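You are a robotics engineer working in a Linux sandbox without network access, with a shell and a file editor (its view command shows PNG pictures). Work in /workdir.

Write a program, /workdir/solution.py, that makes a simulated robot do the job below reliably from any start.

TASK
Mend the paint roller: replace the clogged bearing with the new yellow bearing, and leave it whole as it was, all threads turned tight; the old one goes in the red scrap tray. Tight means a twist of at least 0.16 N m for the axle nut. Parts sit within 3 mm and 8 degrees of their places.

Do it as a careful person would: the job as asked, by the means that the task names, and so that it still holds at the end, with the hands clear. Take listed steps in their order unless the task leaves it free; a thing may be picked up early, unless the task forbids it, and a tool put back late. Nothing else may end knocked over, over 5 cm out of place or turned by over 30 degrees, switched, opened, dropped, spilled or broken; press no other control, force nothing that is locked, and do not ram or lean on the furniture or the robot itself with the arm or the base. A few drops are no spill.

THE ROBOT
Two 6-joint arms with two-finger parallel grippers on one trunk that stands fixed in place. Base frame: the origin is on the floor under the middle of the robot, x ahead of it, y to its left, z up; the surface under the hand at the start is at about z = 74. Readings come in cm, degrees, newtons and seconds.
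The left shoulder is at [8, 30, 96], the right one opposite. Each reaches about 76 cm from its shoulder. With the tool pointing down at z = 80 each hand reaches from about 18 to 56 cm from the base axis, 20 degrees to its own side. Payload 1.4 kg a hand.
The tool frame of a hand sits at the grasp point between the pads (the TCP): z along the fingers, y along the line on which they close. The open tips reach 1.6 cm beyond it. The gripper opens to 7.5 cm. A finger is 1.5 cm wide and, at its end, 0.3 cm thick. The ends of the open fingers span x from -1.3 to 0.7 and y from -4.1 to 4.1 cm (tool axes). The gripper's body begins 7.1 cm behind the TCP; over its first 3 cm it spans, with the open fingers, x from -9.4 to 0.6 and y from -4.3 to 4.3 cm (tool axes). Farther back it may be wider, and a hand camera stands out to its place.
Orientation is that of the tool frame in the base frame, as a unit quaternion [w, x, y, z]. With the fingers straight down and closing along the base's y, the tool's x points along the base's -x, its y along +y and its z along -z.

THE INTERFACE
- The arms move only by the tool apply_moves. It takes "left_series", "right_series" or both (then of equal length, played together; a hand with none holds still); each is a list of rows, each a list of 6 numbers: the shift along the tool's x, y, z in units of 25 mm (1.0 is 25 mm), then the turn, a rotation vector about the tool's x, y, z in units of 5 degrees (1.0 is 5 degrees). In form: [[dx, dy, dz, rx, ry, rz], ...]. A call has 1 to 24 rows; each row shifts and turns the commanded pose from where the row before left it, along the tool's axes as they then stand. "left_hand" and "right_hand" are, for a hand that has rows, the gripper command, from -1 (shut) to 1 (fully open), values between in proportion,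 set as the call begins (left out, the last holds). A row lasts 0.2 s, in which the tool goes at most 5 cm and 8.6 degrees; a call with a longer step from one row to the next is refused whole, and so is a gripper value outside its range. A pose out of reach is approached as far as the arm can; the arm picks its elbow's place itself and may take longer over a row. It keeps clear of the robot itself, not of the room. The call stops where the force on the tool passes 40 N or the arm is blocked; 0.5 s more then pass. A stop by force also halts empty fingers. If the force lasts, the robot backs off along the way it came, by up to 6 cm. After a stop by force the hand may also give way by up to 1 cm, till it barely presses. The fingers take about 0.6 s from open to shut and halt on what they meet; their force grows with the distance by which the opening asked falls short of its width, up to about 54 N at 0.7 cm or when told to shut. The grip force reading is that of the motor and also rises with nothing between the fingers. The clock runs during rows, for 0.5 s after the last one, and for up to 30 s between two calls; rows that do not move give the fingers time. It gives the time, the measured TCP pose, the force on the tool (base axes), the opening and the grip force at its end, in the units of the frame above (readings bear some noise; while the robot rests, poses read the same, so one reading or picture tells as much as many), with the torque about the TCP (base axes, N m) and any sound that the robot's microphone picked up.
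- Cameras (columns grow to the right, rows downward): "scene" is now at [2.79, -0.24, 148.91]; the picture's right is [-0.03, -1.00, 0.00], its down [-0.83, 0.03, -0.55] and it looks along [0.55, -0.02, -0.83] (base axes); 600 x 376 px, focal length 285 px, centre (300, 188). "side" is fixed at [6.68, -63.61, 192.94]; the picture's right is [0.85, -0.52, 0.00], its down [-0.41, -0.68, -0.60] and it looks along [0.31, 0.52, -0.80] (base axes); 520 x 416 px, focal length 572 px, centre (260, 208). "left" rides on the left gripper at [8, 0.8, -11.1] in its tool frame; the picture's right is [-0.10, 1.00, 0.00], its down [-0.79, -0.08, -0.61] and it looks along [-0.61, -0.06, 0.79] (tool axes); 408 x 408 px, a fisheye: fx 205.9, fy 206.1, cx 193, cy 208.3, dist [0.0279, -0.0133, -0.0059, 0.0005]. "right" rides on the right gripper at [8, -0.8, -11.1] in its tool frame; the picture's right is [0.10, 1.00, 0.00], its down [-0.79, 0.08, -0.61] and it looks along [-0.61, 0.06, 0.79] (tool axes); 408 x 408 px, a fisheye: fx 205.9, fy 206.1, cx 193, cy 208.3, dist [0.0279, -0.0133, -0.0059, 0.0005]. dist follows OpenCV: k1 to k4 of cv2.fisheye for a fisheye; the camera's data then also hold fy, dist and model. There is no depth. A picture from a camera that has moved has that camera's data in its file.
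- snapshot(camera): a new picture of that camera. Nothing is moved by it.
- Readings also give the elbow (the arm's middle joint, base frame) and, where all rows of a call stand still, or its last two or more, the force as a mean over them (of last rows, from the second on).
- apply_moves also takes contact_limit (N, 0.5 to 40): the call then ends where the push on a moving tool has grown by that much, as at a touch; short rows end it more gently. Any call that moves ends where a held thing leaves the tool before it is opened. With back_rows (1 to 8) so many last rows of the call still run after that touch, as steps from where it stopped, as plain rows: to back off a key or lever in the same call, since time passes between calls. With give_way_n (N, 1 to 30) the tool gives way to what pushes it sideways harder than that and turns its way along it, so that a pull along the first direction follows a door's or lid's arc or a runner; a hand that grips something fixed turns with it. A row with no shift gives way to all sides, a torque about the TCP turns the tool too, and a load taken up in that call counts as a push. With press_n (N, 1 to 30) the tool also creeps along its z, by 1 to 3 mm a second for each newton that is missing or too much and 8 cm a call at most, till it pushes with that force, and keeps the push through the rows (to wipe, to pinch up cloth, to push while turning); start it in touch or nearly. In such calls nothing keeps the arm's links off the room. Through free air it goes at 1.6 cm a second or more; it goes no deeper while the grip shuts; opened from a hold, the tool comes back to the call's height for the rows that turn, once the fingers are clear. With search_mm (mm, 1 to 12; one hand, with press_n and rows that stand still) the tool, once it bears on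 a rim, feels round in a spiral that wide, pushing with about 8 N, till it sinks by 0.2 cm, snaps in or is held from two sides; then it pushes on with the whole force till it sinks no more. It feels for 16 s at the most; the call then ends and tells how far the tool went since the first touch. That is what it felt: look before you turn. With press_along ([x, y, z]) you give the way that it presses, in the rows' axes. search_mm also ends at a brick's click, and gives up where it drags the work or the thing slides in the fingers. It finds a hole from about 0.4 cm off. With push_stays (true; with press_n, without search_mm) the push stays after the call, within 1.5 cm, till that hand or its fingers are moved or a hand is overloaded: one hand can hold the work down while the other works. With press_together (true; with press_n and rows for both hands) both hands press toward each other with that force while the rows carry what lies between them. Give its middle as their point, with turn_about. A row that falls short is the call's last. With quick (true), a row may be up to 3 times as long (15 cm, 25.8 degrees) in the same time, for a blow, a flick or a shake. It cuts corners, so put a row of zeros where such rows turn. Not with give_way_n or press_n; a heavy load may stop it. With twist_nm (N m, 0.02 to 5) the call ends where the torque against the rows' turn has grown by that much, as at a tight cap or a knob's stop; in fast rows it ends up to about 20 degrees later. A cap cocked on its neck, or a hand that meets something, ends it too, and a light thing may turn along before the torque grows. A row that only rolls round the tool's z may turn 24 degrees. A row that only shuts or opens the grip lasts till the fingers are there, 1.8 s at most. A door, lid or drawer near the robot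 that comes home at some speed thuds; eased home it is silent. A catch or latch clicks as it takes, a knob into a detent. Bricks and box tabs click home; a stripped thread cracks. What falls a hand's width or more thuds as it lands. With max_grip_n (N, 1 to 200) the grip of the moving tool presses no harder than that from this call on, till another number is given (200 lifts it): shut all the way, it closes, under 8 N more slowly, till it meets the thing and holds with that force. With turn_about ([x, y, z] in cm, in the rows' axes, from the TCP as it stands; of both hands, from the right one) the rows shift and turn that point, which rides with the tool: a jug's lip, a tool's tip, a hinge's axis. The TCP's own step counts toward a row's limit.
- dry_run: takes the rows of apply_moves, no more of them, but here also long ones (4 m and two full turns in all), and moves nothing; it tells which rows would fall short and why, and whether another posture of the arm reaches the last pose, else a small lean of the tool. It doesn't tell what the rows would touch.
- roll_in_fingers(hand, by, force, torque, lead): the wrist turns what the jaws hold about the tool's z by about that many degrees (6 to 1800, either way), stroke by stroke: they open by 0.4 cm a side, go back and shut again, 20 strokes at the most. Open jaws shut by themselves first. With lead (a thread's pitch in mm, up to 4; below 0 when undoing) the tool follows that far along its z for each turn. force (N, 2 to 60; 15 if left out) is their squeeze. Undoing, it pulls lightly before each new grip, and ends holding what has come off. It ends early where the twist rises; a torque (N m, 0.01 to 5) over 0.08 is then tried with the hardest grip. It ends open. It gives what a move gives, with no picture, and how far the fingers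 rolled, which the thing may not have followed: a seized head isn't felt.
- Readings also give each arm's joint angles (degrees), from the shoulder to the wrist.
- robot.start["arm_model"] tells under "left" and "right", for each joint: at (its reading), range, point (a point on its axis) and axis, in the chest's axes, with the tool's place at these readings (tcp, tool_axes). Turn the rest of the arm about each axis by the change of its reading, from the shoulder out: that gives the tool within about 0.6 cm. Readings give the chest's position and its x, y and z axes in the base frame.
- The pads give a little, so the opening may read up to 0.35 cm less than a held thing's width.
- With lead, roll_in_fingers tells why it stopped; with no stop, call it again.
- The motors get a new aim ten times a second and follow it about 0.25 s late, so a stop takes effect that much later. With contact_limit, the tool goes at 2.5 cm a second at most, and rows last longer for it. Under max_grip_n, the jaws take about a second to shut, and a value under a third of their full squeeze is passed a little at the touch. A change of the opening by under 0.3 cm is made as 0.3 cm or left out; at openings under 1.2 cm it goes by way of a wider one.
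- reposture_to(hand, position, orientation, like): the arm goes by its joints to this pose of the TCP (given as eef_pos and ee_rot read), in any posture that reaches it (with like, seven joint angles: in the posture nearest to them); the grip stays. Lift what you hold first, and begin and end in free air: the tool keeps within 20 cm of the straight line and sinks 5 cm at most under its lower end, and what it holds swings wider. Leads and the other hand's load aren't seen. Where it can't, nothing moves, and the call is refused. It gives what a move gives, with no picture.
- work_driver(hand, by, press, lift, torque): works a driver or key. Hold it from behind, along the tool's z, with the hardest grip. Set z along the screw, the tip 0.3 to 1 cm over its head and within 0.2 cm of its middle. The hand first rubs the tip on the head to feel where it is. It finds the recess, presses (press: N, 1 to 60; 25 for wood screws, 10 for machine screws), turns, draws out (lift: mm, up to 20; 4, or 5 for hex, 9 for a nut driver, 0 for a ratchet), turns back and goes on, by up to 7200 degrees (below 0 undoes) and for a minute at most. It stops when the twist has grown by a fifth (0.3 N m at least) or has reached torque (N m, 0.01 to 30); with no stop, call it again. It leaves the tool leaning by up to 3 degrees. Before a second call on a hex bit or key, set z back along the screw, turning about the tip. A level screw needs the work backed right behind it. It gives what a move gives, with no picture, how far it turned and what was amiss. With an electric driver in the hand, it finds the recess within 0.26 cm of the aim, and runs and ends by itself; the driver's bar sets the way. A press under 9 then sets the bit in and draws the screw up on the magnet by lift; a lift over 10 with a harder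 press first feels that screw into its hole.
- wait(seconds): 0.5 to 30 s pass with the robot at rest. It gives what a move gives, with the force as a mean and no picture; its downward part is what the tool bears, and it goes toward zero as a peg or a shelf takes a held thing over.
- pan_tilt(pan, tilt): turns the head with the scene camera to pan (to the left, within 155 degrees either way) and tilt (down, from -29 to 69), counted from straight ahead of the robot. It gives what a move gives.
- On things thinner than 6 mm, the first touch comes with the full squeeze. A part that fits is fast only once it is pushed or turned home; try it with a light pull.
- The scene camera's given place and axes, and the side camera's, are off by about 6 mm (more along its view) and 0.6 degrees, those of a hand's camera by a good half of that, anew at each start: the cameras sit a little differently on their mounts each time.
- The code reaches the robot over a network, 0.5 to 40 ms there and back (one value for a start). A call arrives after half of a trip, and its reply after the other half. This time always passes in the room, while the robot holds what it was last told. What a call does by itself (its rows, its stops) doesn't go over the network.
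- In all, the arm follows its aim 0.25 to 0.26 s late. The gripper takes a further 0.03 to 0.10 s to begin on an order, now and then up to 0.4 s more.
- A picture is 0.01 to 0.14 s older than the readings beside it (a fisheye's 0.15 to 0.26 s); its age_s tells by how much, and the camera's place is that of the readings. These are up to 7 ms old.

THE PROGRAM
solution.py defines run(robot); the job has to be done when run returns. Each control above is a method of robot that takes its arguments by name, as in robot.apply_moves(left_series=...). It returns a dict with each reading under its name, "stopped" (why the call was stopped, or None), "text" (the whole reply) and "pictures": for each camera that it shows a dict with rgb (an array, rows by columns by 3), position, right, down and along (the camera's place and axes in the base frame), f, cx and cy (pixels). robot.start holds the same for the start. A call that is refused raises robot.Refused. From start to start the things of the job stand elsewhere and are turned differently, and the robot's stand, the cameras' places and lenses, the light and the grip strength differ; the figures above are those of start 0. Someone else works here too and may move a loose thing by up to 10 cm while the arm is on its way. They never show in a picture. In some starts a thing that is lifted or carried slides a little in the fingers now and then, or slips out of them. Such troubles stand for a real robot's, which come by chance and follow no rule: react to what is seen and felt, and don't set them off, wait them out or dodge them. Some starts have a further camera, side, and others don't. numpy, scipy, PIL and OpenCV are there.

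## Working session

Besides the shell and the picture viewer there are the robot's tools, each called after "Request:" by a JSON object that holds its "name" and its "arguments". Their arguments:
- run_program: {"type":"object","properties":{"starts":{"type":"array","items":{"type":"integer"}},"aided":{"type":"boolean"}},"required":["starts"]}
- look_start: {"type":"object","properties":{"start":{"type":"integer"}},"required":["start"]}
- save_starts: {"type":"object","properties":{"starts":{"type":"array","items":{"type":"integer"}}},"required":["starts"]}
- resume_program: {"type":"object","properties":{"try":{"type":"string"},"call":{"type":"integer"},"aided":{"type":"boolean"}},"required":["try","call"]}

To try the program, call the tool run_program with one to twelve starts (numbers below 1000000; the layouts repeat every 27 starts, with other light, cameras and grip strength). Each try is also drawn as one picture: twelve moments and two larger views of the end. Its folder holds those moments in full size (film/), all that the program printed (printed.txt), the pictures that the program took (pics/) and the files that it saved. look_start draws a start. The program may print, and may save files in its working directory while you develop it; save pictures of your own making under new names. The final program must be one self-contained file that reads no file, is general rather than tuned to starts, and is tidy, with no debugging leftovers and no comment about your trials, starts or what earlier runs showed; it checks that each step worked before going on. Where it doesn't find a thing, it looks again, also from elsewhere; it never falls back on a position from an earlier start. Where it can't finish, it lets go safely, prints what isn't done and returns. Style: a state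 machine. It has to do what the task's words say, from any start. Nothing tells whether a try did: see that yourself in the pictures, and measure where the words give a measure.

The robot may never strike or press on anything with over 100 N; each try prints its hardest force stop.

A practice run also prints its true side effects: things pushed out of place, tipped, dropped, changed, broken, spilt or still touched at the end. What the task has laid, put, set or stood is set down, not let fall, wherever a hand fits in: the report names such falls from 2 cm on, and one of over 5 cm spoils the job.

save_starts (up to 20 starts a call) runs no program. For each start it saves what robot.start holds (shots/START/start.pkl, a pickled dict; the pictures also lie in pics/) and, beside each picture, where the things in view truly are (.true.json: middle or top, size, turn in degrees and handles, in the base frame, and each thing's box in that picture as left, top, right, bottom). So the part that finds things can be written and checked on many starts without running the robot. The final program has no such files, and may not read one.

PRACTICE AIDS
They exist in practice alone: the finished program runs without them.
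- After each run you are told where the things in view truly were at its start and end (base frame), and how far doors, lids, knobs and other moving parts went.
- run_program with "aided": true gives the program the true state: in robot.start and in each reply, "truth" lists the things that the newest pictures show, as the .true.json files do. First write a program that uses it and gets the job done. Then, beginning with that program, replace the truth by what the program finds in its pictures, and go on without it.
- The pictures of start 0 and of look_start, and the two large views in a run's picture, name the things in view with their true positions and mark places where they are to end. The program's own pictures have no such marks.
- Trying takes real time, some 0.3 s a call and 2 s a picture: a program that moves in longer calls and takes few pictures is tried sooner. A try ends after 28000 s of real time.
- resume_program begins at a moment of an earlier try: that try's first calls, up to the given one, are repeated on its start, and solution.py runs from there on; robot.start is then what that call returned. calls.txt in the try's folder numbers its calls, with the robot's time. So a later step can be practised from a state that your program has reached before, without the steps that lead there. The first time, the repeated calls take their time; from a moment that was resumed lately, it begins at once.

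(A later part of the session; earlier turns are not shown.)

```bash
cd /workdir && cat src/e_hand.py
```

```text
# ---------------------------------------------------------------- a hand at the bench

def hand_balls(width):
    """Centres in the tool frame, and radii, of balls that cover the gripper, the wrist and the camera."""
    balls = []
    for z in np.arange(1.4, -6.3, -0.95):
        back, thick = min(0.0, 1.03 * z - 1.4), 0.3 * (2.2 - z)
        for x in np.linspace(0.7 - thick / 2, back + thick / 2, int(2 + (0.7 - back) / (thick + 0.5))):
            balls += [(x, side * (width + thick) / 2, z, thick / 2 + 0.15) for side in (-1, 1)]
    balls += [(x, y, -8.6, 1.7) for x in np.linspace(-8, -0.9, 4) for y in np.linspace(-3, 3, 5)]
    balls += [(-4.4, 0, z, 3.6) for z in (-12, -15, -18, -21, -24)] + [(-8.4, 0, -16.6, 4)]
    balls += [(x, 0, -13.2, 1.5) for x in (1, 3, 5)] + [(8.4, 0, -12.2, 3.0)]
    balls = np.array(balls)
    return balls[:, :3], balls[:, 3]


class Bench:
    """What stands where; `stack` lists the parts on the axle from below."""

    def __init__(self):
        self.parts = self.clogged, self.new, self.core, self.sleeve, self.end_bearing, self.nut = roller_parts()
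        self.stack = [self.clogged, self.core, self.sleeve, self.end_bearing, self.nut]
        for part in self.stack:
            part.pose = upright(0, 0, part.seat)
        self.tray, self.in_tray = None, False


class Hand(Arm):
    """An arm that knows the bench: it keeps clear of things, and takes and sets down parts."""
    ROW_WEIGHTS = np.array([1.0, 1.0, 0.7, 0.45, 0.4, 0.4])     # bounds on the tool's way, in cm for a joint's degree

    def __init__(self, link, side, bench):
        super().__init__(link, side)
        self.bench, self.held, self.grip = bench, None, None
        self.calibrated, self.resting = False, None

    def solids(self, *but):
        """What stands on the bench, the axle first, and the arm's own foot."""
        solids = frame_solids(self.plate) + self.body(self.board)[:2]
        for part in self.bench.parts:
            if part.pose and part not in but:
                solids += part.solids()
        if self.bench.tray and self.bench.tray not in but:
            solids += tray_walls(self.bench.tray)
        return solids

    # -- planning

    def outward(self, point):
        """The heading from the shoulder to a point."""
        x, y, _ = point - self.board.inv(self.kinematics.points[0])
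        return np.degrees(np.arctan2(y, x))

    def reach(self, pose):
        """As joints_for, whatever the arm's posture is now."""
        outward = self.outward(pose.p)
        swing, roll = wrapped(outward - self.outward(self.tool_at(self.home).p)), wrapped(heading_of(pose) - outward)
        first, last = np.sign(self.kinematics.axes[[0, 5], 2])
        return self.joints_for(pose, np.array([self.home[0] + first * swing, 35, 80, 45, 90, last * roll]))

    def clearance(self, poses, width, solids, load=None):
        """The least room that the hand, and the part in it, have at each of the poses."""
        centres, radii = hand_balls(width)
        if load is not None:
            disc = np.vstack([circle(14) * (load.radius - 0.5), circle(6) * (load.radius - 0.5) / 2, np.zeros(3)])
            rims = np.vstack([disc + z * UP for z in np.linspace(0.5, load.height - 0.5, int(load.height) + 1)])
            centres, radii = np.vstack([centres, self.grip(rims)]), np.r_[radii, np.full(len(rims), 0.6)]
        points = np.vstack([pose(centres) for pose in poses])
        room = np.min([solid.distance(points) for solid in solids] + [BOARD[1] - points[:, 0], 4 * points[:, 2]], axis=0)
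        return (room.reshape(len(poses), -1) - radii).min(1)

    def best_lean(self, part, leans):
        """The first lean, of those given, with which the hand gets well at a part, and its score."""
        scores = [min(self.plan_grasp(part, lean)[1], 0.85) for lean in leans]
        return leans[np.argmax(scores)], max(scores)

    def can_reach(self, place, grip):
        return any(self.reach(upright(*place + 3 * UP, self.outward(place) + roll) @ grip.inv)[1] > 6 for roll in (0, 105))

    def best_heading(self, place, grip, rise, width, solids):
        """The heading at which a part with that grip is best reached at a place and above it, and a score (usable from 0)."""
        best = (None, -9.0)
        for roll in range(-110, 111, 10):
            heading = self.outward(place) + roll
            tool = upright(*place, heading) @ grip.inv
            margin = self.reach(tool.shifted(rise * UP))[1]
            if margin > 2:
                margin = min(margin, self.reach(tool)[1])
                room = self.clearance([tool.shifted(z * UP) for z in np.linspace(0, rise, 4)], width, solids).min()
                score = min((margin - 2) / 13, (room - 0.5) / 2, 1.0) * (1 - abs(roll) / 1000)
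                if score > best[1]:
                    best = (heading, score)
        return best

    def raised(self, pose, z):
        """The joint readings for a pose raised to a height, drawn in and leant as far as the reach asks."""
        heading = turn([0, 0, self.outward(pose.p)])
        for k in range(12):
            q, margin = self.reach(pose.nudged(np.r_[heading @ (-k, 0, max(z - pose.p[2], 0)), heading @ (0, -2 * k, 0)]))
            if margin > 2:
                return q
        raise Trouble(f"the {self.side} arm cannot rise that far")

    def travel(self, goal):
        """Goes to a pose through free air, as low as is safe."""
        here, (end, margin) = self.tool_at(self.aim), self.reach(goal)
        if margin < 0:
            raise Trouble(f"a pose is out of the {self.side} arm's reach")
        solids, best, way = self.solids(self.held), -0.8, None
        for z in range(0, 37, 3):
            path = [self.aim]
            for q in (self.raised(here, z), self.raised(goal, z), end) if z else (end,):
                path += list(np.linspace(path[-1], q, int(abs(q - path[-1]) @ self.ROW_WEIGHTS / 3) + 2)[1:])
            fine = np.vstack([np.linspace(a, b, 2, endpoint=False) for a, b in zip(path, path[1:])] + [end])
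            room = self.clearance([self.tool_at(q) for q in fine], self.width, solids, self.held)
            gone = np.r_[0, np.cumsum(abs(np.diff(fine, axis=0)) @ self.ROW_WEIGHTS)]
            needed = np.minimum(np.minimum(room[0] + gone / 12, room[-1] + (gone[-1] - gone) / 12) - 0.25, 2.0)
            if (room - needed).min() > best + 0.1:
                best, way = (room - needed).min(), path
            if best > 0:
                break
        if way is None:
            raise Trouble(f"the {self.side} hand finds no free way")
        self.follow(way[1:])
        self.learn_trail(way[-1] - way[max(-3, -len(way))])

    def stand_by(self):
        """Lifts the hand from where it starts, and swings it out to its own side."""
        self.move(self.pose.shifted([-2, 0, 9]))
        way = self.kinematics.points[0, 1] * self.kinematics.axes[0, 2]
        out = np.sign(self.kinematics.points[0, 1]) * self.outward(self.pose.p)
        self.resting = self.aim + np.eye(6)[0] * np.sign(way) * max(35 - out, 0)
        self.follow(np.linspace(self.aim, self.resting, 9)[1:])

    def park(self):
        if abs(self.aim - self.resting).max() > 1:
            self.travel(self.tool_at(self.resting))

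    def overlook(self, point, roll=0.0, lean=15.0):
        """Takes a picture from above a point, or from as near to that as the arm gets."""
        outward = turn([0, 0, self.outward(point)])
        beyond = max(np.linalg.norm((point - self.board.inv(self.kinematics.points[0]))[:2]) - 38, 0)
        place = np.r_[point[:2], AXLE_TOP + 6] - outward @ (beyond + 2, 0, 0)
        self.travel(Pose(place, outward @ turn([0, -lean, 0]) @ tool_axes(roll)))
        return self.look()

    def calibrate(self, point):
        """Learns from views of the board how the hand and its camera truly lie."""
        for _ in range(3):
            self.forget()
            self.set_opening(7.5)
            views = [self.overlook(point)]
            if self.calibrate_mount():
                self.forget()
                views += [self.overlook(point, roll) for roll in (0, 50, -50, 0)]
                self.calibrated = min(view.agreement for view in views[-2:]) > 0.55
                if self.calibrated:
                    return
            point = point - 6 * unit(point - (9, -26, 0))
        raise Trouble(f"the {self.side} hand's camera does not make out the board")

    # -- seeing parts

    def look(self):
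        if self.held:
            self.held.pose = self.pose @ self.grip
        return self.take_view(self.solids())

    def measure(self, part, view, spread=0.3):
        """Finds a standing part near where it was; tells whether it is there."""
        pose, agreement, colour = part.fit(view, part.pose, (spread, spread, 0.04, 0.3, 0.3), self.solids(part))
        found = agreement > 0.45 and colour > 0.35
        if found:
            part.pose = upright(*pose.p[:2], part.pose.p[2])
        return found

    def spot(self, part, view):
        """Looks for a lost part all over a picture; returns the best pose, if there is one."""
        solids, best, found = self.solids(part), 0.6, None
        for x, y, _ in part.likely_places(view, solids):
            guess = upright(x, y, 0.0 if inset(BOARD, np.array([x, y])) > 0 else -0.9)
            pose, agreement, colour = part.fit(view, guess, (0.5, 0.5, 0.04, 0.3, 0.3), solids)
            if min(agreement, colour) > best:
                best, found = min(agreement, colour), upright(*pose.p[:2], guess.p[2])
        return found

    def held_pose(self):
        """Looks where the held part is, and how it lies in the fingers, in which it may have slid."""
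        view, part = self.look(), self.held
        guess, solids = view.tool @ self.grip, self.solids(part)
        pose, agreement, colour = part.fit(view, guess, (0.1, 0.03, 0.05, 0.3, 0.7), solids)
        if agreement < 0.65 or np.linalg.norm(pose.p - guess.p) > 0.15:
            slid = part.fit(view, guess, (0.3, 0.04, 0.08 * part.height + 0.15, 0.5, 4.0), solids)
            if slid[1] > agreement + 0.12:
                pose, agreement, colour = slid
        if agreement > 0.45 and colour > 0.35:
            self.grip = view.tool.inv @ pose
        part.pose = view.tool @ self.grip
        return part.pose

    # -- taking and setting down

    def opening_for(self, part):
        return min(part.width + 2.0, 7.5)

    def rise_for(self, part):
        """How far the hand has to rise from its grasp till the fingertips are above the part, and above the axle."""
        top = AXLE_TOP - part.pose.p[2] if part in self.bench.stack else part.height
        return max(top, part.height) - part.pinch + 2.0

    def plan_grasp(self, part, lean=None):
        beside = self.solids(part) if part not in self.bench.stack else self.solids(*self.bench.stack)[1:]
        return self.best_heading(part.pose.p, part.grip(lean), self.rise_for(part), self.opening_for(part), beside)

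    def plan_release(self, place):
        part = self.held
        rise = max(part.height - part.pinch + 2.0, 2.5)
        return self.best_heading(place, self.grip, rise, self.opening_for(part), self.solids(part))

    def approach(self, part, lean=None):
        """Brings the open fingers round a part, wherever it has got to."""
        for _ in range(5):
            heading, score = self.plan_grasp(part, lean)
            if score < 0:
                raise Trouble(f"the {self.side} hand cannot get at the {part.name}")
            expected = part.pose.p
            self.set_opening(self.opening_for(part))
            self.travel(upright(*expected + self.rise_for(part) * UP, heading) @ part.grip(lean).inv)
            if not self.measure(part, self.look()):
                raise Trouble(f"the {part.name} is not where it was")
            if np.linalg.norm(part.pose.p - expected) < 1.0:
                break
        grasp = upright(*part.pose.p, heading) @ part.grip(lean).inv
        self.move(grasp.shifted(self.rise_for(part) * UP), speed=0.4, rest=0)
        self.move(grasp.shifted(0.7 * UP), speed=0.8)
        if not self.measure(part, self.look(), 0.15):
            raise Trouble(f"the {part.name} is not between the fingers")
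        grasp = upright(*part.pose.p, heading) @ part.grip(lean).inv
        self.move(grasp.shifted(0.1 * UP), speed=0.2)
        self.settle(grasp, 0.12, part.leeway)

    def shut_on(self, part, force=20):
        self.set_opening(0, max_grip_n=force)
        self.play([], 1)
        if abs(self.width - part.width + 0.1) > 0.45:
            self.set_opening(self.opening_for(part))
            raise Trouble(f"the fingers missed the {part.name}")

    def hold(self, part):
        """Notes how a standing part lies in the fingers that have shut on it."""
        view = self.look()
        part.pose = upright(*part.pose.p, heading_of(view.tool))
        pose = part.fit(view, part.pose, (0.15, 0.15, 0.04, 0.3, 0.3), self.solids(part))[0]
        self.held, self.grip = part, view.tool.inv @ pose

    def take(self, part, lean=None):
        for _ in range(3):
            self.approach(part, lean)
            self.shut_on(part)
            self.hold(part)
            x, _, z = (part.grip(lean).inv @ self.grip).p
            if abs(x) < 0.5 and abs(z) < 2.5 * part.leeway:
                return
            self.let_go(part.pose)
        raise Trouble(f"the fingers get no good hold of the {part.name}")

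    def carry(self, pose, speed=0.6):
        self.move(pose @ self.grip.inv, speed=speed)

    def align(self, pose, within=0.06, looks=4):
        """Brings the held part to a pose by sight."""
        for _ in range(looks):
            self.settle(pose, 0.8 * within, 0.1 + within / 2, self.grip)
            error = self.held_pose().step_to(pose)
            if np.hypot(*error[:2]) < within and abs(error[2]) < 0.15 + within and np.hypot(*error[3:5]) < 1.0 + 4 * within:
                break

    def tap(self, pose, depth, within):
        """Lowers the held part from just above a pose to below it; tells whether it went down.

        Only the shoulder moves, so that the other joints keep the aim by their friction.
        """
        q = self.joints_for(pose @ self.grip.inv)[0]
        down = np.eye(6)[1] / (pose.p[2] - (self.tool_at(q + np.eye(6)[1]) @ self.grip).p[2])
        above = self.tool_at(q - 0.3 * down) @ self.grip
        self.carry(above.shifted(0.1 * UP), 0.3)
        self.align(above, within, 3)
        q = self.read_joints()
        way = (self.pose @ self.grip).p[2] - pose.p[2] + depth
        self.follow([q + d * down for d in np.linspace(0, way, 6)[1:]])
        return (self.pose @ self.grip).p[2] < pose.p[2] - 0.4 * depth

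    def let_go(self, place):
        """Opens where the part stands, and rises clear of it."""
        part, tool = self.held, self.pose
        self.set_opening(self.opening_for(part))
        part.pose, self.held = place, None
        self.move(tool.shifted(self.rise_for(part) * UP), speed=0.8)

    def pick_up(self, part, lean=None):
        self.take(part, lean)
        self.carry(part.pose.shifted(2.5 * UP))
        self.held_pose()

    def set_down(self, place, within=0.4):
        """Stands the held part on a place, from just above it."""
        part = self.held
        heading, score = self.plan_release(place)
        if score < 0:
            raise Trouble(f"the {self.side} hand cannot set the {part.name} down there")
        self.travel(upright(*place + 2.5 * UP, heading) @ self.grip.inv)
        self.held_pose()
        self.carry(upright(*place + 0.7 * UP, heading))
        self.settle(upright(*place + 0.6 * UP, heading), within, 0.3, self.grip)
        self.carry(upright(*place - 0.25 * UP, heading), 0.25)
        pose = self.held_pose()
        self.let_go(upright(*pose.p[:2], place[2]))
        if not self.measure(part, self.look()):
            raise Trouble(f"the {part.name} does not stand where it was set down")
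```

```bash
cd /workdir && cat src/d_arm.py src/c_parts.py
```

```text
# ---------------------------------------------------------------- an arm

SHELF = (-7.2, -42.5, 85.0), (16.2, 42.5, 89.5)        # what the arms stand on, in the base frame


class Trouble(Exception):
    """A step did not work; the state machine decides how to go on."""


class Stopped(Trouble):
    """The robot ended a move early."""


def fewest_steps(J, error, scatter=0.1):
    """The joint steps that best undo an error, given that each joint that moves adds its scatter."""
    best, least = np.zeros(6), np.inf
    for choice in range(1, 64):
        used = (choice >> np.arange(6)) & 1
        A = J * used
        step = np.linalg.solve(A.T @ A + np.eye(6), A.T @ error)
        cost = ((error - A @ step) ** 2).sum() + (A ** 2).sum(0) @ (scatter + 0.2 * abs(step)) ** 2
        if cost < least:
            best, least = step, cost
    return best


class Link:
    """The robot, with its newest readings."""

    def __init__(self, robot):
        self.robot, self.reply = robot, robot.start

    def call(self, name, **arguments):
        try:
            reply = getattr(self.robot, name)(**arguments)
        except self.robot.Refused as refusal:
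            raise Trouble(f"{name} was refused: {refusal}")
        if "left_eef_pos" in reply:
            self.reply = reply
        return reply

    def view(self, camera):
        return View(self.call("snapshot", camera=camera)["pictures"][camera])


class Arm:
    """Moves a hand to true poses in the work frame.

    A Kalman filter, fed by the hand camera's views of the board, learns how the readings differ from the truth.
    Its state: joint offsets, the joints' momentary play, the board's pose, the camera's mount, a momentary shift,
    and the place of the roller's base plate, which can creep on the board.
    """
    OFFSETS, PLAY, BOARD, MOUNT, SHIFT, PLATE = (slice(*s) for s in ((0, 6), (6, 12), (12, 18), (18, 24), (24, 27), (27, 30)))
    SPREAD = np.array([1.0, 1.2, 1.5, 2.5, 3.0, 2.0] + [0.2, 0.12, 0.15, 0.25, 0.25, 0.3]
                      + [0.9, 0.9, 0.5, 0.2, 0.2, 0.7] + [0.04] * 3 + [0.25] * 3 + [0.05] * 3 + [0.03, 0.03, 0.1])
    PASSING = np.r_[6:12, 24:27]
    FRICTION = np.array([0.25, 0.85, 0.7, 0.6, 0.5, 0.5])      # about the degrees by which a joint trails its command

    def __init__(self, link, side):
        self.link, self.side = link, side
        self.kinematics = Kinematics(link.robot.start, side)
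        self.home = self.command = self.aim = self.read_joints()
        self.sent = self.kinematics.pose(self.command)
        self.trail = np.array([-self.FRICTION, self.FRICTION])
        self.given_mounts = [self.read_pose().inv @ View(link.robot.start["pictures"][side]).pose]
        self.mount = self.given_mounts[0]
        self.board = Pose()
        self.forget()

    # -- readings

    def reading(self, name):
        return self.link.reply[f"{self.side}_{name}"]

    def read_pose(self):
        w, x, y, z = self.reading("ee_rot")
        return Pose(self.reading("eef_pos"), Rotation.from_quat([x, y, z, w]).as_matrix())

    def read_joints(self):
        """The joint angles, sharpened by the tool's place, which is read more finely."""
        q = np.array(self.reading("joint angles"))[REAL_JOINTS]
        pose, points, axes = self.kinematics.chain(q)
        J = np.vstack([np.radians(np.cross(axes, pose.p - points)).T * 8, axes.T])
        error = pose.step_to(self.read_pose()) * [8, 8, 8, 1, 1, 1]
        return q + np.linalg.solve(J.T @ J + np.eye(6), J.T @ error)

    @property
    def width(self):
        return self.reading("width")

    def body(self, board):
        """Solids, in the axes of `board`, round this arm's links and round the shelf that it stands on."""
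        tool, joints, _ = self.kinematics.chain(self.read_joints())
        ends = board.inv(np.vstack([joints[0] - 3 * UP, joints[1:4], tool((-3, 0, -12)), tool((-1, 0, 1.6))]))
        solids = [Box(board.inv, *SHELF)]
        for a, b, radius in zip(ends, ends[1:], (5, 4, 4, 5, 7)):
            axes = turn(unit(np.cross(UP, b - a)) * angle_between(UP, b - a))
            solids.append(Cylinder(Pose(a, axes), radius, -2, np.linalg.norm(b - a) + 2))
        return solids

    # -- from readings to the truth and back

    def camera_at(self, q, state):
        flange = self.kinematics.pose(q + state[self.OFFSETS] + state[self.PLAY])
        tool = (self.board.nudged(state[self.BOARD]).inv @ flange).shifted(state[self.SHIFT])
        return tool @ self.mount.nudged(state[self.MOUNT])

    def tool_at(self, q):
        return self.camera_at(q, self.state) @ self.true_mount.inv

    @property
    def true_mount(self):
        return self.mount.nudged(self.state[self.MOUNT])

    @property
    def pose(self):
        return self.tool_at(self.read_joints())

    @property
    def plate(self):
        x, y, heading = self.state[self.PLATE]
        return upright(x, y, 0, heading)

    def joints_for(self, pose, seed=None):
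        """The joint readings at which the tool truly has that pose, and the margin there (negative: out of reach)."""
        error = self.state[self.OFFSETS] + self.state[self.PLAY]
        goal = self.board.nudged(self.state[self.BOARD]) @ pose.shifted(-self.state[self.SHIFT])
        q, reached = self.kinematics.solve(goal, (self.aim if seed is None else seed) + error)
        return q - error, self.kinematics.margin(q - error) if reached else -90.0

    # -- looking

    def forget(self):
        self.state, self.covariance = np.zeros(30), np.diag(self.SPREAD ** 2)
        self.seen_from = self.command

    def calibrate_mount(self):
        mount, share = fit_mount(self.link.view(self.side), self.given_mounts[0], self.width)
        if share > 0.6:
            self.mount = mount
        return share > 0.6

    def take_view(self, solids):
        """Takes a picture, corrects the filter by it, and returns it with the camera's pose in the work frame."""
        self.link.call("wait", seconds=0.5)
        view = self.link.view(self.side)
        self.given_mounts.append(self.read_pose().inv @ view.pose)
        first = self.given_mounts[0]
        given = first.nudged(np.median([first.step_to(m) for m in self.given_mounts[:25]], axis=0))
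        q = self.kinematics.solve(view.pose @ given.inv, self.read_joints())[0]
        self.age(q)
        guess, plate = self.camera_at(q, self.state), self.state[self.PLATE]

        def seen(state):
            return np.r_[guess.step_to(self.camera_at(q, state)), state[self.PLATE] - plate]

        H = derivative(lambda d: seen(self.state + d), 30)
        spread = H @ self.covariance @ H.T
        view.free = hand_mask(view, self.true_mount, self.width)
        step, information, view.agreement = fit_camera(view, guess, plate, spread, solids)
        if view.agreement > 0.5:
            gain = self.covariance @ H.T @ np.linalg.inv(spread)
            after = np.linalg.inv(np.linalg.inv(spread) + information)
            self.covariance = self.covariance - gain @ (spread - after) @ gain.T
            for _ in range(2):
                self.state = self.state + gain @ (step - seen(self.state))
        view.pose = self.camera_at(q, self.state)
        view.tool = view.pose @ self.true_mount.inv
        return view

    def age(self, q):
        """Forgets the play the more, the farther the arm has gone since the last picture."""
        keep, noise = np.ones(30), np.zeros(30)
        keep[self.PASSING] = 0.9 * np.exp(-np.abs(q - self.seen_from).max() / 20)
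        noise[self.PLATE] = 1.0
        self.seen_from = q
        self.state = self.state * keep
        self.covariance = self.covariance * np.outer(keep, keep) + np.diag((1 - keep ** 2 + noise ** 2) * self.SPREAD ** 2)

    # -- moving

    def play(self, commands, rest=0, **options):
        """Sends joint-space commands as rows, then `rest` rows that stand still.

        The robot takes rows to 0.1 mm and 0.01 degrees, so they are rounded here, where the rounding can be made up for.
        """
        commands = list(commands)
        commands += [commands[-1] if commands else self.command] * rest
        commands = self.in_rows(commands)
        for first in range(0, len(commands), 24):
            rows, sent = [], self.sent
            for q in commands[first:first + 24]:
                step = sent.inv @ self.kinematics.pose(q)
                shift, rotation = step.p.round(2), turn_of(step.R).round(2)
                rows.append([*(shift / 2.5).tolist(), *(rotation / 5).tolist()])
                sent = sent @ Pose(shift, turn(rotation))
            reply = self.link.call("apply_moves", **{f"{self.side}_series": rows}, **options)
            self.command, self.sent = q, sent
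            if reply["stopped"]:
                self.command = self.aim = self.read_joints()
                self.sent = self.kinematics.pose(self.command)
                raise Stopped(f"the {self.side} arm was stopped: {reply['stopped']}")

    def in_rows(self, commands):
        """The commands, with those split that ask more than a row can do."""
        rows, last = [], self.command
        for q in commands:
            step = self.kinematics.pose(last).step_to(self.kinematics.pose(q))
            count = int(max(np.linalg.norm(step[:3]) / 4.8, np.linalg.norm(step[3:]) / 8.45)) + 1
            rows += list(np.linspace(last, q, count + 1)[1:])
            last = q
        return rows

    def trail_range(self, share):
        """That share of the range within which the joints trail their commands."""
        middle, half = self.trail.mean(0), (self.trail[1] - self.trail[0]) / 2
        return middle - share * half, middle + share * half

    def learn_trail(self, last_way):
        """Notes how far the joints that have just gone some way through free air trail their commands."""
        moved = np.array([last_way < -1.0, last_way > 1.0])
        self.trail += 0.25 * moved * (self.command - self.read_joints() - self.trail)
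        self.trail[1] = np.maximum(self.trail[1], self.trail[0] + 0.5 * self.FRICTION)

    def follow(self, path, rest=1, **options):
        """Goes through joint readings, one a row, leading each joint by most of its friction."""
        lead, commands = self.command - self.aim, []
        for q in path:
            lead = np.clip(lead + 3 * (q - self.aim), *self.trail_range(0.85))
            commands.append(q + lead)
            self.aim = q
        self.play(commands, rest, **options)

    def move(self, *poses, speed=2.0, rest=1, **options):
        """Goes through true poses along straight lines, by `speed` cm a row at the most."""
        here, path = self.tool_at(self.aim), [self.aim]
        for pose in poses:
            way = here.step_to(pose)
            count = int(max(np.linalg.norm(way[:3]) / speed, np.linalg.norm(way[3:]) / min(8.0, 3 * speed))) + 1
            for k in range(1, count + 1):
                q, margin = self.joints_for(here.nudged(way * k / count), path[-1])
                if margin < 0:
                    raise Trouble(f"a pose is out of the {self.side} arm's reach")
                path.append(q)
            here = pose
        self.follow(path[1:], rest, **options)

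    def settle(self, pose, within=0.05, height=0.1, tip=Pose(), tries=12):
        """Brings the tool, or a `tip` that rides on it, to a pose by the readings; returns the error that is left.

        The joints stick and slip, so they are nudged by short pulses from the middle of their friction's range.
        """
        scale = 1 / np.array([within, within, height] + [0.7 + 4 * within] * 3)
        middle, half = self.trail.mean(0), (self.trail[1] - self.trail[0]) / 2
        boost = np.ones(6)
        for _ in range(tries):
            q = self.read_joints()
            here = self.tool_at(q) @ tip
            error = here.step_to(pose) * scale
            if max(np.hypot(*error[:2]), abs(error[2]), np.linalg.norm(error[3:])) < 1:
                break
            step = fewest_steps(derivative(lambda d: here.step_to(self.tool_at(q + d) @ tip) * scale, 6), error)
            far = abs(step) > 0.5
            pulse = np.sign(step) * half * boost + np.where(far, 1.0, 2.3) * step
            rows = [far * pulse] * (2 * far.any()) + [pulse, far * step]
            self.play([q + middle + row for row in rows])
            stuck = (self.read_joints() - q) * np.sign(step) < 0.3 * abs(step)
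            boost = np.where(stuck, np.minimum(boost + 0.25, 2.0), 1.0)
        self.aim = self.read_joints()
        return (self.pose @ tip).step_to(pose)

    def set_opening(self, width, **options):
        self.play([], 3, **{f"{self.side}_hand": float(np.clip(width / 3.75 - 1, -1, 1))}, **options)


# ---------------------------------------------------------------- the roller's parts

AXLE_TOP = 15.25
TRAY, TRAY_HEIGHT, TRAY_FLOOR = (-5.0, 5.0, -5.0, 5.0), 2.2, 0.4
SEARCHED = (-20.0, 26.0, -69.0, 17.0)      # the board and the table round it
PAD = np.array([0.05, 0.0, 1.15])      # where the pads pinch a part, in the tool frame


def soft(x):
    return np.clip(0.5 + x, 0, 1)


def tints(view):
    """Each pixel's greenness, blueness and brightness: logarithms, counted from those of the board's wood."""
    if view.tints is None:
        r, g, b = np.moveaxis(np.log(blur(view.rgb, 0.7) + 10), 2, 0)
        tint = np.stack([g - r, b - (r + g) / 2, (r + g + b) / 3], -1)
        x, y = np.meshgrid(np.arange(-7, 25), np.arange(-44, -5))
        spots = np.c_[x.ravel(), y.ravel(), np.zeros(x.size)]
        wood = view.look_up(tint, view.project(spots[view.sees(spots, [])]))
        view.tints = tint - (np.median(wood, axis=0) if len(wood) > 20 else (-0.24, -0.5, 4.75))
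    return np.moveaxis(view.tints, 2, 0)


def golden(green, blue, light):
    return np.maximum(soft((-0.22 - blue) / 0.25), soft((light - 0.35) / 0.2) * soft((0.15 - blue) / 0.1)) * soft((green + 0.25) / 0.15)


def orange(green, blue, light):
    return soft((-0.22 - green) / 0.2)


def red(green, blue, light):
    return soft((-0.4 - green) / 0.2)


def black(green, blue, light):
    return soft((blue - 0.2) / 0.2) * soft((-0.3 - light) / 0.5)


def cream(green, blue, light):
    return soft((blue - 0.13) / 0.12) * soft((light + 0.35) / 0.4) * soft((0.46 - blue) / 0.14)


def grey(green, blue, light):
    return soft((blue - 0.13) / 0.12) * soft((light + 0.55) / 0.4)


class Part:
    """A stack of cylinders (radius, from, to) about a bore; its pose is that of the middle of its underside.

    seat: its height on the axle; pinch: the pads' height on it, give or take leeway; lean: the hand's lean there.
    """

    def __init__(self, name, pieces, bore, colour, seat, pinch, width, lean, leeway):
        self.name, self.pieces, self.bore, self.colour = name, pieces, bore, colour
        self.seat, self.pinch, self.width, self.lean, self.leeway = seat, pinch, width, lean, leeway
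        self.radius, self.height = max(p[0] for p in pieces), max(p[2] for p in pieces)
        self.pose = None

    def solids(self, pose=None):
        return [Cylinder(pose or self.pose, *piece) for piece in self.pieces]

    def grip(self, lean=None):
        """Its pose in the tool frame when it is taken as planned."""
        axes = tool_axes(0, self.lean if lean is None else lean)
        return Pose(self.pinch * UP - axes @ PAD, axes).inv

    def edges(self, eye):
        """Its silhouette and the rim of its bore in its own frame: points, tangents and outward directions."""
        edges = []
        for radius, low, high in self.pieces:
            ring = circle(int(20 + 14 * radius))
            for z, up in ((low, -UP), (high, UP)):
                edges.append(np.hstack([radius * ring + z * UP, np.cross(UP, ring), ring + up]))
            if np.hypot(*eye[:2]) > radius:
                for side in (-1, 1):
                    angle = np.arctan2(eye[1], eye[0]) + side * np.arccos(radius / np.hypot(*eye[:2]))
                    out = np.array([np.cos(angle), np.sin(angle), 0])
                    line = line_points(radius * out + low * UP, radius * out + high * UP, int((high - low) / 0.3) + 1)
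                    edges.append(np.hstack([line, np.tile(np.r_[UP, out], (len(line), 1))]))
        edges = np.vstack(edges)
        for solid in self.solids(Pose()):
            edges = edges[~solid.hides(edges[:, :3], eye, 9.0)]
        if not -0.5 < eye[2] < self.height + 0.5:
            ring = circle(int(10 + 14 * self.bore))
            rim = self.bore * ring + (self.height if eye[2] > 0 else 0) * UP
            edges = np.vstack([edges, np.hstack([rim, np.cross(UP, ring), -ring])])
        return edges[:, :3], edges[:, 3:6], edges[:, 6:]

    def fit(self, view, guess, spread, solids=()):
        """Its pose in a picture, near a guess with that spread (x, y, z, tilts; own axes), and how well it agrees."""
        def pose_at(step):
            return guess @ Pose(step[:3], turn([step[3], step[4], 0]))

        def outline(step):
            pose = pose_at(step)
            points, tangents, outward = self.edges(pose.inv(view.pose.p))
            seen = view.sees(pose(points), solids)
            normals = view.normals(points, tangents, outward, pose.inv @ view.pose)[seen]
            return lambda s: view.project(pose_at(s)(points[seen])) + s[5] * normals, normals

        likeness = self.colour(*tints(view))
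        colours = blur(view.rgb, 0.6)
        step, _, agreement = fit_outline(view, outline, np.diag(np.r_[spread, 0.25] ** 2), likeness, colours, 7, 3.0,
                                         ((3, 1.2), (2, 0.6), (2, 0.4), (2, 0.4)))
        pixels_at, normals = outline(step)
        colour = view.look_up(likeness, pixels_at(step) - 2.5 * normals).mean() if len(normals) else 0.0
        return pose_at(step), agreement, colour

    def likely_places(self, view, solids):
        """Where a picture shows the part's colour in a patch of its size."""
        likeness, grid = self.colour(*tints(view)), level_grid(SEARCHED, 0.5)
        maps = [level_map(view, likeness, grid + z * UP, solids) for z in np.linspace(0.5, self.height - 1, 4)]
        around = disc(self.radius + 2.5, 0.5) & ~disc(self.radius + 1.0, 0.5)
        level = np.mean(maps, axis=0)
        return peaks(mean_over(level, disc(self.radius, 0.5)) - mean_over(level, around), grid, 4, 0.25)


def disc(radius, spacing):
    return np.linalg.norm(level_grid((-7, 7, -7, 7), spacing), axis=-1) <= radius


def peaks(score, grid, count, least):
    """The places of a map's highest peaks."""
    top = (score >= cv2.dilate(score, np.ones((9, 9), np.uint8))) & (score > least)
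    return grid[top][np.argsort(-score[top])[:count]]


def level_map(view, image, grid, solids):
    """An image's values at the points of a grid; zero where they are hidden."""
    seen = view.sees(grid.reshape(-1, 3), solids).reshape(grid.shape[:2])
    return view.look_up(image, view.project(grid)) * seen


def find_tray(view, solids):
    """The scrap tray's pose in a picture, or None."""
    redness, grid = red(*tints(view)), level_grid(SEARCHED, 0.5, TRAY_HEIGHT / 2)
    score = mean_over(level_map(view, redness, grid, solids), disc(TRAY[1], 0.5))
    for place in peaks(score, grid, 2, 0.5):
        def pose_at(step):
            return upright(*place[:2] + step[:2], 0, step[2])

        def outline(step):
            pose = pose_at(step)
            points, outward = slab_edges(TRAY, (0, TRAY_HEIGHT), 0.5, pose.inv(view.pose.p))
            seen = view.sees(pose(points), solids)
            normals = view.normals(points, np.cross(outward, UP), outward, pose.inv @ view.pose)[seen]
            return lambda s: view.project(pose_at(s)(points[seen])), normals

        step, _, agreement = fit_outline(view, outline, np.diag([1.0, 1.0, 400.0]), redness, blur(view.rgb, 0.6), 7, 3.0)
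        if agreement > 0.5:
            return pose_at(step)


def circle(count):
    angles = np.arange(count) * 2 * np.pi / count
    return np.c_[np.cos(angles), np.sin(angles), np.zeros(count)]


def roller_parts():
    bearing = ((2.3, 0, 0.5), (1.25, 0.5, 1.7))
    return (Part("clogged bearing", bearing, 0.45, grey, 3.0, 1.2, 2.5, -12, 0.15),
            Part("new bearing", bearing, 0.45, golden, 3.0, 1.2, 2.5, -12, 0.12),
            Part("core", ((1.8, 0.03, 9.97),), 1.4, orange, 3.5, 6.7, 3.5, 30, 0.3),
            Part("sleeve", ((2.8, 0.3, 9.6), (2.5, 0, 9.9)), 1.92, cream, 3.5, 6.7, 5.5, 30, 0.3),
            Part("end bearing", ((1.25, 0, 0.6), (2.31, 0.6, 1.1)), 0.44, black, 12.9, 1.13, 4.6, 10, 0.07),
            Part("nut", ((0.75, 0, 0.5), (1.31, 0.5, 1.5)), 0.4, golden, 14.0, 0.92, 2.65, 10, 0.1))


def frame_solids(plate):
    """The roller's frame: axle, wire, handle and base plate."""
    along = plate @ Pose(HANDLE_HEIGHT * UP, turn([0, 90, 0]))
    return [Cylinder(plate, 0.38, 0, AXLE_TOP), Cylinder(plate @ Pose((5.5, 0, 0)), 0.6, 0, 9.8), Cylinder(along, 1.8, 7, 20)]


def tray_walls(tray):
    return [Box(tray @ upright(0, 0, 0, heading), (TRAY[1] - 0.3, TRAY[2], 0), (TRAY[1], TRAY[3], TRAY_HEIGHT))
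            for heading in (0, 90, 180, 270)]
```

```bash
cd /workdir && cat src/a_geom.py src/b_board.py
```

```text
import cv2
import numpy as np
from scipy.ndimage import map_coordinates
from scipy.spatial.transform import Rotation

UP = np.array([0.0, 0.0, 1.0])
FINGERS_DOWN = np.diag([-1.0, 1.0, -1.0])
REAL_JOINTS = [0, 1, 3, 4, 5, 6]


# ---------------------------------------------------------------- geometry

def unit(v):
    v = np.asarray(v, float)
    return v / np.maximum(np.linalg.norm(v, axis=-1, keepdims=True), 1e-12)


def turn(vector):
    """The matrix of a rotation vector in degrees."""
    return cv2.Rodrigues(np.radians(np.asarray(vector, float)))[0]


def turn_of(matrix):
    """The rotation vector, in degrees, of a matrix."""
    return np.degrees(Rotation.from_matrix(matrix).as_rotvec())


def angle_between(a, b):
    return float(np.degrees(np.arccos(np.clip(unit(a) @ unit(b), -1, 1))))


class Pose:
    """A place p and axes R; `a @ b` chains two poses, `a(points)` maps points."""

    def __init__(self, p=(0, 0, 0), R=np.eye(3)):
        self.p, self.R = np.array(p, float), np.array(R, float)

    def __matmul__(self, other):
        return Pose(self(other.p), self.R @ other.R)

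    def __call__(self, points):
        return np.asarray(points, float) @ self.R.T + self.p

    @property
    def inv(self):
        return Pose(-self.R.T @ self.p, self.R.T)

    def shifted(self, by):
        return Pose(self.p + by, self.R)

    def nudged(self, step):
        """Shifted by step[:3] and turned about its own place by step[3:], in the outer axes."""
        return Pose(self.p + step[:3], turn(step[3:]) @ self.R)

    def step_to(self, other):
        return np.r_[other.p - self.p, turn_of(other.R @ self.R.T)]


def upright(x, y, z, heading=0.0):
    return Pose((x, y, z), turn([0, 0, heading]))


def tool_axes(heading, lean=0.0):
    """Fingers down, the camera behind them as seen along `heading`; `lean` points them ahead."""
    return turn([0, 0, heading]) @ turn([0, -lean, 0]) @ FINGERS_DOWN


def wrapped(angle):
    return (angle + 180) % 360 - 180


def heading_of(tool):
    return np.degrees(np.arctan2(-tool.R[0, 1], tool.R[1, 1]))


def derivative(function, size, step=1e-2):
    """The Jacobian at zero of a function of `size` numbers, along a new last axis."""
    base = function(np.zeros(size))
    return np.stack([(function(e * step) - base) / step for e in np.eye(size)], -1)


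class Cylinder:
    """A solid about the z axis of a pose."""

    def __init__(self, pose, radius, low, high):
        self.pose, self.radius, self.low, self.high = pose, radius, low, high

    def distance(self, points):
        x, y, z = self.pose.inv(points).T
        return np.maximum(np.hypot(x, y) - self.radius, np.maximum(self.low - z, z - self.high))

    def hides(self, points, eye, depth=1.0):
        """Which lines of sight meet it, up to `depth` times the way to their points."""
        eye = self.pose.inv(eye)
        way = self.pose.inv(points) - eye
        ends = np.sort((np.array([self.low + 0.01, self.high - 0.01]) - eye[2]) / (way[:, 2:] + 1e-9), axis=1)
        first, last = np.maximum(ends[:, 0], 0), np.minimum(ends[:, 1], depth)
        nearest = np.clip(-(way[:, :2] @ eye[:2]) / ((way[:, :2] ** 2).sum(1) + 1e-9), first, last)
        return (first < last) & (np.linalg.norm(eye[:2] + way[:, :2] * nearest[:, None], axis=1) < self.radius - 0.01)


class Box:
    """A solid between two corners, along the axes of a pose."""

    def __init__(self, pose, low, high):
        self.pose, self.corners = pose, np.array([low, high], float)

    def distance(self, points):
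        points = self.pose.inv(points)
        return np.maximum(self.corners[0] - points, points - self.corners[1]).max(1)

    def hides(self, points, eye, depth=1.0):
        eye = self.pose.inv(eye)
        ends = np.sort((self.corners - eye)[:, None] / (self.pose.inv(points) - eye + 1e-9), axis=0)
        return np.maximum(ends[0].max(1), 0) < np.minimum(ends[1].min(1), depth)


class Kinematics:
    def __init__(self, start, side):
        model = start["arm_model"][side]
        chest = Pose(start["chest position"], np.array(start["chest axes"]).T)
        self.home = np.array(model["at"])[REAL_JOINTS]
        self.limits = np.array(model["range"])[REAL_JOINTS]
        self.points = chest(np.array(model["point"])[REAL_JOINTS])
        self.axes = unit(np.array(model["axis"])[REAL_JOINTS] @ chest.R.T)
        self.tool = chest @ Pose(model["tcp"], Rotation.from_matrix(np.array(model["tool_axes"]).T).as_matrix())

    def chain(self, q):
        """The tool's pose, and each joint's place and axis."""
        link, points, axes = Pose(), [], []
        for point, axis, angle in zip(self.points, self.axes, q - self.home):
            points.append(link(point))
            axes.append(link.R @ axis)
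            R = turn(axis * angle)
            link = link @ Pose(point - R @ point, R)
        return link @ self.tool, np.array(points), np.array(axes)

    def pose(self, q):
        return self.chain(q)[0]

    def solve(self, goal, seed):
        """The joint angles nearest to `seed` for a pose, and whether they get there."""
        q = np.array(seed, float)
        for _ in range(40):
            pose, points, axes = self.chain(q)
            error = pose.step_to(goal)
            if np.abs(error).max() < 2e-3:
                return q, True
            J = np.vstack([np.radians(np.cross(axes, pose.p - points)).T, axes.T])
            step = np.linalg.solve(J.T @ J + 1e-4 * np.eye(6), J.T @ error)
            q += step * min(1.0, 20 / np.abs(step).max())
            q[2] = max(q[2], 5.0)
        return q, False

    def margin(self, q):
        """Degrees left to the nearest joint limit or to a stretched elbow."""
        return min((q - self.limits[:, 0]).min(), (self.limits[:, 1] - q).min(), (q[2] - 20) / 2)


# ---------------------------------------------------------------- pictures

class View:
    """A picture with its lens and its camera's pose."""

    def __init__(self, picture):
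        self.rgb = np.asarray(picture["rgb"], np.float32)
        axes = np.array([picture["right"], picture["down"], picture["along"]]).T
        self.pose = Pose(picture["position"], Rotation.from_matrix(axes).as_matrix())
        self.focal = np.array([picture["f"], picture.get("fy", picture["f"])])
        self.centre = np.array([picture["cx"], picture["cy"]]) - 0.5
        self.fisheye = picture["dist"] if picture.get("model") == "fisheye" else None
        self.free = np.ones(self.rgb.shape[:2], bool)
        self.tints = None

    def bend(self, angle):
        k, a = self.fisheye, angle * angle
        return 1 + a * (k[0] + a * (k[1] + a * (k[2] + a * k[3])))

    def project(self, points, pose=None):
        pose = pose or self.pose
        X = (np.asarray(points, float) - pose.p) @ pose.R
        if self.fisheye is None:
            return X[..., :2] / np.maximum(X[..., 2:], 1e-3) * self.focal + self.centre
        r = np.hypot(X[..., 0], X[..., 1]) + 1e-12
        angle = np.minimum(np.arctan2(r, X[..., 2]), 1.5)
        return X[..., :2] * (angle * self.bend(angle) / r)[..., None] * self.focal + self.centre

    def rays(self, pixels):
        m = (np.asarray(pixels, float) - self.centre) / self.focal
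        if self.fisheye is None:
            return unit(np.concatenate([m, np.ones_like(m[..., :1])], -1)) @ self.pose.R.T
        bent = np.linalg.norm(m, axis=-1, keepdims=True) + 1e-12
        angle = bent
        for _ in range(6):
            angle = bent / self.bend(angle)
        return np.concatenate([m * np.sin(angle) / bent, np.cos(angle)], -1) @ self.pose.R.T

    def on_level(self, pixels, z):
        rays = self.rays(pixels)
        return self.pose.p + rays * (z - self.pose.p[2]) / np.minimum(rays[..., 2:], -1e-3)

    def look_up(self, image, pixels, outside=0):
        i = np.round(pixels).astype(int)
        h, w = image.shape[:2]
        inside = (i[..., 0] >= 0) & (i[..., 0] < w) & (i[..., 1] >= 0) & (i[..., 1] < h)
        values = image[np.clip(i[..., 1], 0, h - 1), np.clip(i[..., 0], 0, w - 1)]
        values[~inside] = outside
        return values

    def sees(self, points, solids, pose=None):
        pose = pose or self.pose
        seen = self.look_up(self.free, self.project(points, pose), False)
        for solid in solids:
            seen &= ~solid.hides(points, pose.p, 0.965)
        return seen

    def normals(self, points, tangents, outward, pose=None):
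        """The unit directions in the picture that cross edges outward."""
        pixels = self.project(points, pose)
        along = self.project(points + 0.01 * tangents, pose) - pixels
        normals = unit(np.c_[along[:, 1], -along[:, 0]])
        side = ((self.project(points + 0.01 * outward, pose) - pixels) * normals).sum(1)
        return normals * np.where(side < 0, -1, 1)[:, None]


def blur(image, sigma):
    return cv2.GaussianBlur(np.asarray(image, np.float32), (0, 0), sigma)


def sample(image, pixels):
    return map_coordinates(image, [pixels[..., 1], pixels[..., 0]], order=1, mode="nearest")


def line_points(a, b, count):
    a, b = np.array(a, float), np.array(b, float)
    return a + (b - a) * ((np.arange(count) + 0.5) / count)[:, None]


def steepest_drop(image, pixels, normals, reach, least):
    """How far along each normal the image falls most steeply, and where there is such an edge.

    In an image with several channels, the fall is from the colour inside to the colour outside.
    """
    t = np.arange(-reach - 1, reach + 1.01, 0.25)
    line = pixels[:, None] + normals[:, None] * t[None, :, None]
    beside = np.c_[-normals[:, 1], normals[:, 0]][:, None]
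    profile = np.stack([sum(sample(channel, line + beside * k) for k in (-1, 0, 1)) / 3
                        for channel in np.moveaxis(np.atleast_3d(image), 2, 0)], -1)
    way = unit(profile[:, 0] - profile[:, -1]) if image.ndim == 3 else np.ones((len(pixels), 1))
    drop = np.einsum("ptc,pc->pt", profile[:, :-6] - profile[:, 6:], way)
    k = np.clip(drop.argmax(1), 1, drop.shape[1] - 2)
    a, b, c = (drop[np.arange(len(k)), k + d] for d in (-1, 0, 1))
    peak = np.clip(0.5 * (a - c) / np.minimum(a - 2 * b + c, -1e-6), -1, 1)
    return t[3:-3][k] + 0.25 * peak, (b >= a) & (b >= c) & (b > least)


def fit_outline(view, outline, spread, inside, edges, least, weight, stages=((4, 1.5), (3, 0.8), (2, 0.4), (2, 0.3))):
    """Fits a model's outline to a picture, from a guess with the covariance `spread`.

    outline(step) gives what is in sight after a step from the guess: a function from steps to its pixels, and the
    normals. A random search on the image `inside`, high within the outline, comes first; then the `edges` refine it.
    Returns the step, the information on it, and the share of the outline that lies on an edge.
    """
    size = len(spread)
    prior, step = np.linalg.inv(spread), np.zeros(size)
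    pixels_at, normals = outline(step)
    if len(normals) < 20:
        return step, np.zeros((size, size)), 0.0
    if inside is not None:
        pixels, J, random = pixels_at(step)[::2], derivative(pixels_at, size)[::2], np.random.default_rng(0)
        for width, margin in ((1.3, 3), (0.4, 2), (0.15, 1.5)):
            trials = step + random.multivariate_normal(np.zeros(size), spread * width ** 2, 2000)
            moved, across = pixels + np.einsum("pij,tj->tpi", J, trials), margin * normals[::2]
            contrast = (view.look_up(inside, moved - across) - view.look_up(inside, moved + across)).mean(1)
            step = trials[(contrast - 0.004 * np.einsum("ti,ij,tj->t", trials, prior, trials)).argmax()]
    for reach, scale in stages:
        pixels_at, normals = outline(step)
        if len(normals) < 20:
            return step, np.zeros((size, size)), 0.0
        offsets, found = steepest_drop(edges, pixels_at(step), normals, reach, least)
        A = np.einsum("pi,pij->pj", normals, derivative(lambda d: pixels_at(step + d), size))[found]
        more, b = np.zeros(size), offsets[found]
        for _ in range(8):
            w = weight / (1 + ((b - A @ more) / scale) ** 2)
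            information = A.T @ (A * w[:, None])
            more = np.linalg.solve(information + prior, A.T @ (w * b) - prior @ step)
        step = step + more
    return step, information, (np.abs(b - A @ more) < 0.75).sum() / max(len(normals), 30)


# ---------------------------------------------------------------- the board and the fingers in a picture
# Work frame: the origin is on the board's top under the axle, x points along the handle, z up.

BOARD_HEIGHT = 74.9                # about, in the base frame
BOARD = (-8.0, 26.0, -57.0, 5.0)
PLATE = (-3.48, 19.05, -3.98, 3.98)
HANDLE, HANDLE_HEIGHT = (7.0, 19.0, -1.2, 1.2), 9.3
BOARD_EDGE_Z = (-0.37, 0.0)        # the height of the outline where a side faces the camera, and where not
PLATE_EDGE_Z = (0.54, 0.8)

# A finger's outline in the tool frame, y counted outward from its pad.
FINGER_BACK = np.array([[-0.77, 0, 0.95], [-1.67, 0, -0.1], [-2.32, 0, -1.15], [-3.07, 0, -2.35]])
FINGER_FRONT = np.array([[0.86, 0.165, 0.75], [0.86, 0.45, -1.05], [0.86, 0.786, -2.15],
                         [0.86, 1.476, -3.75], [0.86, 2.016, -5.05]])


def slab_edges(bounds, heights, spacing, eye):
    """Points on the outline of a flat box, and their outward normals."""
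    x0, x1, y0, y1 = bounds
    corners = np.array([(x0, y0), (x1, y0), (x1, y1), (x0, y1), (x0, y0)])
    points, normals = [], []
    for a, b in zip(corners[:-1], corners[1:]):
        outward = unit([b[1] - a[1], a[0] - b[0], 0])
        z = heights[0] if (eye[:2] - a) @ outward[:2] > 0 else heights[1]
        points.append(line_points((*a, z), (*b, z), int(np.linalg.norm(b - a) / spacing))[1:-1])
        normals.append(np.tile(outward, (len(points[-1]), 1)))
    return np.vstack(points), np.vstack(normals)


def woodiness(view):
    warmth = (view.rgb[..., 0] - view.rgb[..., 2]) / (view.rgb.sum(2) + 30)
    return blur(np.clip((warmth - 0.03) / 0.12, 0, 1), 1.2)


def inset(bounds, points):
    """How far points lie inside a rectangle."""
    x0, x1, y0, y1 = bounds
    x, y = points[..., 0], points[..., 1]
    return np.minimum(np.minimum(x - x0, x1 - x), np.minimum(y - y0, y1 - y))


def level_grid(bounds, spacing, z=0.0):
    x0, x1, y0, y1 = bounds
    x, y = np.meshgrid(np.arange(x0, x1 + 1e-6, spacing), np.arange(y0, y1 + 1e-6, spacing), indexing="ij")
    return np.stack([x, y, np.full(x.shape, float(z))], -1)


def mean_over(image, region):
    """At each pixel, the image's mean over a region about it."""
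    return cv2.filter2D(np.asarray(image, np.float32), -1, region / region.sum())


def find_board(view, robot_solids):
    """The work frame in the base frame, from a picture of the head's camera, or None."""
    grid = level_grid((-40, 130, -110, 110), 1.0, BOARD_HEIGHT)
    seen = view.sees(grid.reshape(-1, 3), robot_solids(Pose())).reshape(grid.shape[:2])
    wood = np.where(seen, view.look_up(woodiness(view), view.project(grid)), 0.5)
    bluish = blur(np.clip(5 * (view.rgb[..., 2] - view.rgb[..., 0]) / (view.rgb.sum(2) + 30) - 0.5, 0, 1), 1.0)
    blue = view.look_up(bluish, view.project(grid + HANDLE_HEIGHT * UP))
    best, board = -1.0, None
    for heading in range(0, 360, 3):
        near = upright(0, 0, 0, heading).inv(level_grid((-66, 66, -66, 66), 1.0))
        edge, plate = inset(BOARD, near), inset(PLATE, near)
        score = (mean_over(wood, abs(edge - 2) < 2) - mean_over(wood, abs(edge + 2) < 2)
                 + 0.4 * (mean_over(wood, edge > 0) - mean_over(wood, plate > 0)) + mean_over(blue, inset(HANDLE, near) > 0))
        if score.max() > best:
            best, board = score.max(), upright(*grid.reshape(-1, 3)[score.argmax()], heading)

    camera = board.inv @ view.pose
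    H = derivative(lambda d: camera.step_to(Pose().nudged(d).inv @ camera), 6)
    spread = np.eye(9) * 1e-4
    spread[:6, :6] = H @ np.diag(np.array([1.2, 1.2, 0.7, 0.5, 0.5, 2.0]) ** 2) @ H.T
    solids = frame_solids(Pose()) + [Cylinder(Pose(), 2.8, 3, 15)] + robot_solids(board)
    step, _, agreement = fit_camera(view, camera, np.zeros(3), spread, solids)
    fitted = view.pose @ camera.nudged(step[:6]).inv
    if agreement > 0.55:
        return upright(*fitted.p[:2], (fitted.p[2] + 2 * BOARD_HEIGHT) / 3, turn_of(fitted.R)[2])


def fit_camera(view, camera, plate, spread, solids):
    """Fits a camera's pose and the base plate's place (x, y, heading) to the edges of the board and the plate."""
    board_points, board_normals = slab_edges(BOARD, BOARD_EDGE_Z, 0.7, camera.p)
    plate_points, plate_normals = slab_edges(PLATE, PLATE_EDGE_Z, 0.4, camera.p)
    outward = np.vstack([board_normals, -plate_normals])

    def points_at(step):
        x, y, heading = plate + step[6:]
        return np.vstack([board_points, upright(x, y, 0, heading)(plate_points)])

    def outline(step):
        points, pose = points_at(step), camera.nudged(step[:6])
        seen = view.sees(points, solids, pose)
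        normals = view.normals(points, np.cross(outward, UP), outward, pose)[seen]
        return lambda s: view.project(points_at(s)[seen], camera.nudged(s[:6])), normals

    rough = np.trace(spread[3:6, 3:6]) > 0.8 or np.trace(spread[:3, :3]) > 0.2
    warmth = blur(view.rgb[..., 0] - view.rgb[..., 2], 0.7)
    return fit_outline(view, outline, spread, woodiness(view) if rough else None, warmth, 12, 3.0,
                       ((6, 2.5), (4, 1.5), (3, 0.8), (2, 0.4), (2, 0.3)))


def fit_mount(view, given, width):
    """The camera's true pose in the tool frame, from the outline of the open fingers, and the share that agrees."""
    points, tangents, outward = [], [], []
    for side in (-1, 1):
        for edge, out in ((FINGER_BACK, -side), (FINGER_FRONT, side)):
            corners = (edge + [0, width / 2, 0]) * [1, side, 1]
            for a, b in zip(corners[:-1], corners[1:]):
                points.append(line_points(a, b, 6))
                tangents.append(np.tile(unit(b - a), (6, 1)))
                outward.append(np.tile([0.0, out, 0.0], (6, 1)))
    points, tangents, outward = np.vstack(points), np.vstack(tangents), np.vstack(outward)

    def outline(step):
        return lambda s: view.project(points, given.nudged(s)), view.normals(points, tangents, outward, given.nudged(step))

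    darkness = -blur(np.minimum(view.rgb.mean(2), 110), 0.7)
    step, _, agreement = fit_outline(view, outline, np.eye(6), None, darkness, 12, 1 / 6,
                                     ((14, 4), (8, 2), (4, 1), (3, 0.5), (3, 0.5)))
    return given.nudged(step), agreement


def hand_mask(view, mount, width):
    """The pixels of a hand camera that lie in the lens's circle and are not covered by the gripper."""
    h, w = view.rgb.shape[:2]
    covered = np.zeros((h, w), np.uint8)
    for side in (-1, 1):
        finger = np.vstack([[[0.2, 0, 1.6], [0.8, 0.2, 1.6]], FINGER_FRONT, [[0.86, 2.5, -7.0], [0.86, 0, -7.0], [-6, 0, -6.0]],
                            FINGER_BACK[::-1]])
        outline = view.project((finger + [0, width / 2, 0]) * [1, side, 1], mount)
        cv2.fillConvexPoly(covered, cv2.convexHull(np.round(outline).astype(np.int32)), 1)
    rail = view.project(line_points((0.8, -7, -6.6), (0.8, 7, -6.6), 15), mount)
    body = np.vstack([rail, [[rail[-1, 0] - 40, h], [rail[0, 0] + 40, h]]])
    cv2.fillPoly(covered, [np.round(body).astype(np.int32)], 1)
    rows, columns = np.mgrid[:h, :w]
    in_circle = np.hypot(columns - view.centre[0], rows - view.centre[1]) < 1.04 * view.focal[0]
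    in_circle &= (np.minimum(rows, h - 1 - rows) > 3) & (np.minimum(columns, w - 1 - columns) > 3)
    return in_circle & (cv2.dilate(covered, np.ones((5, 5), np.uint8)) == 0)
```

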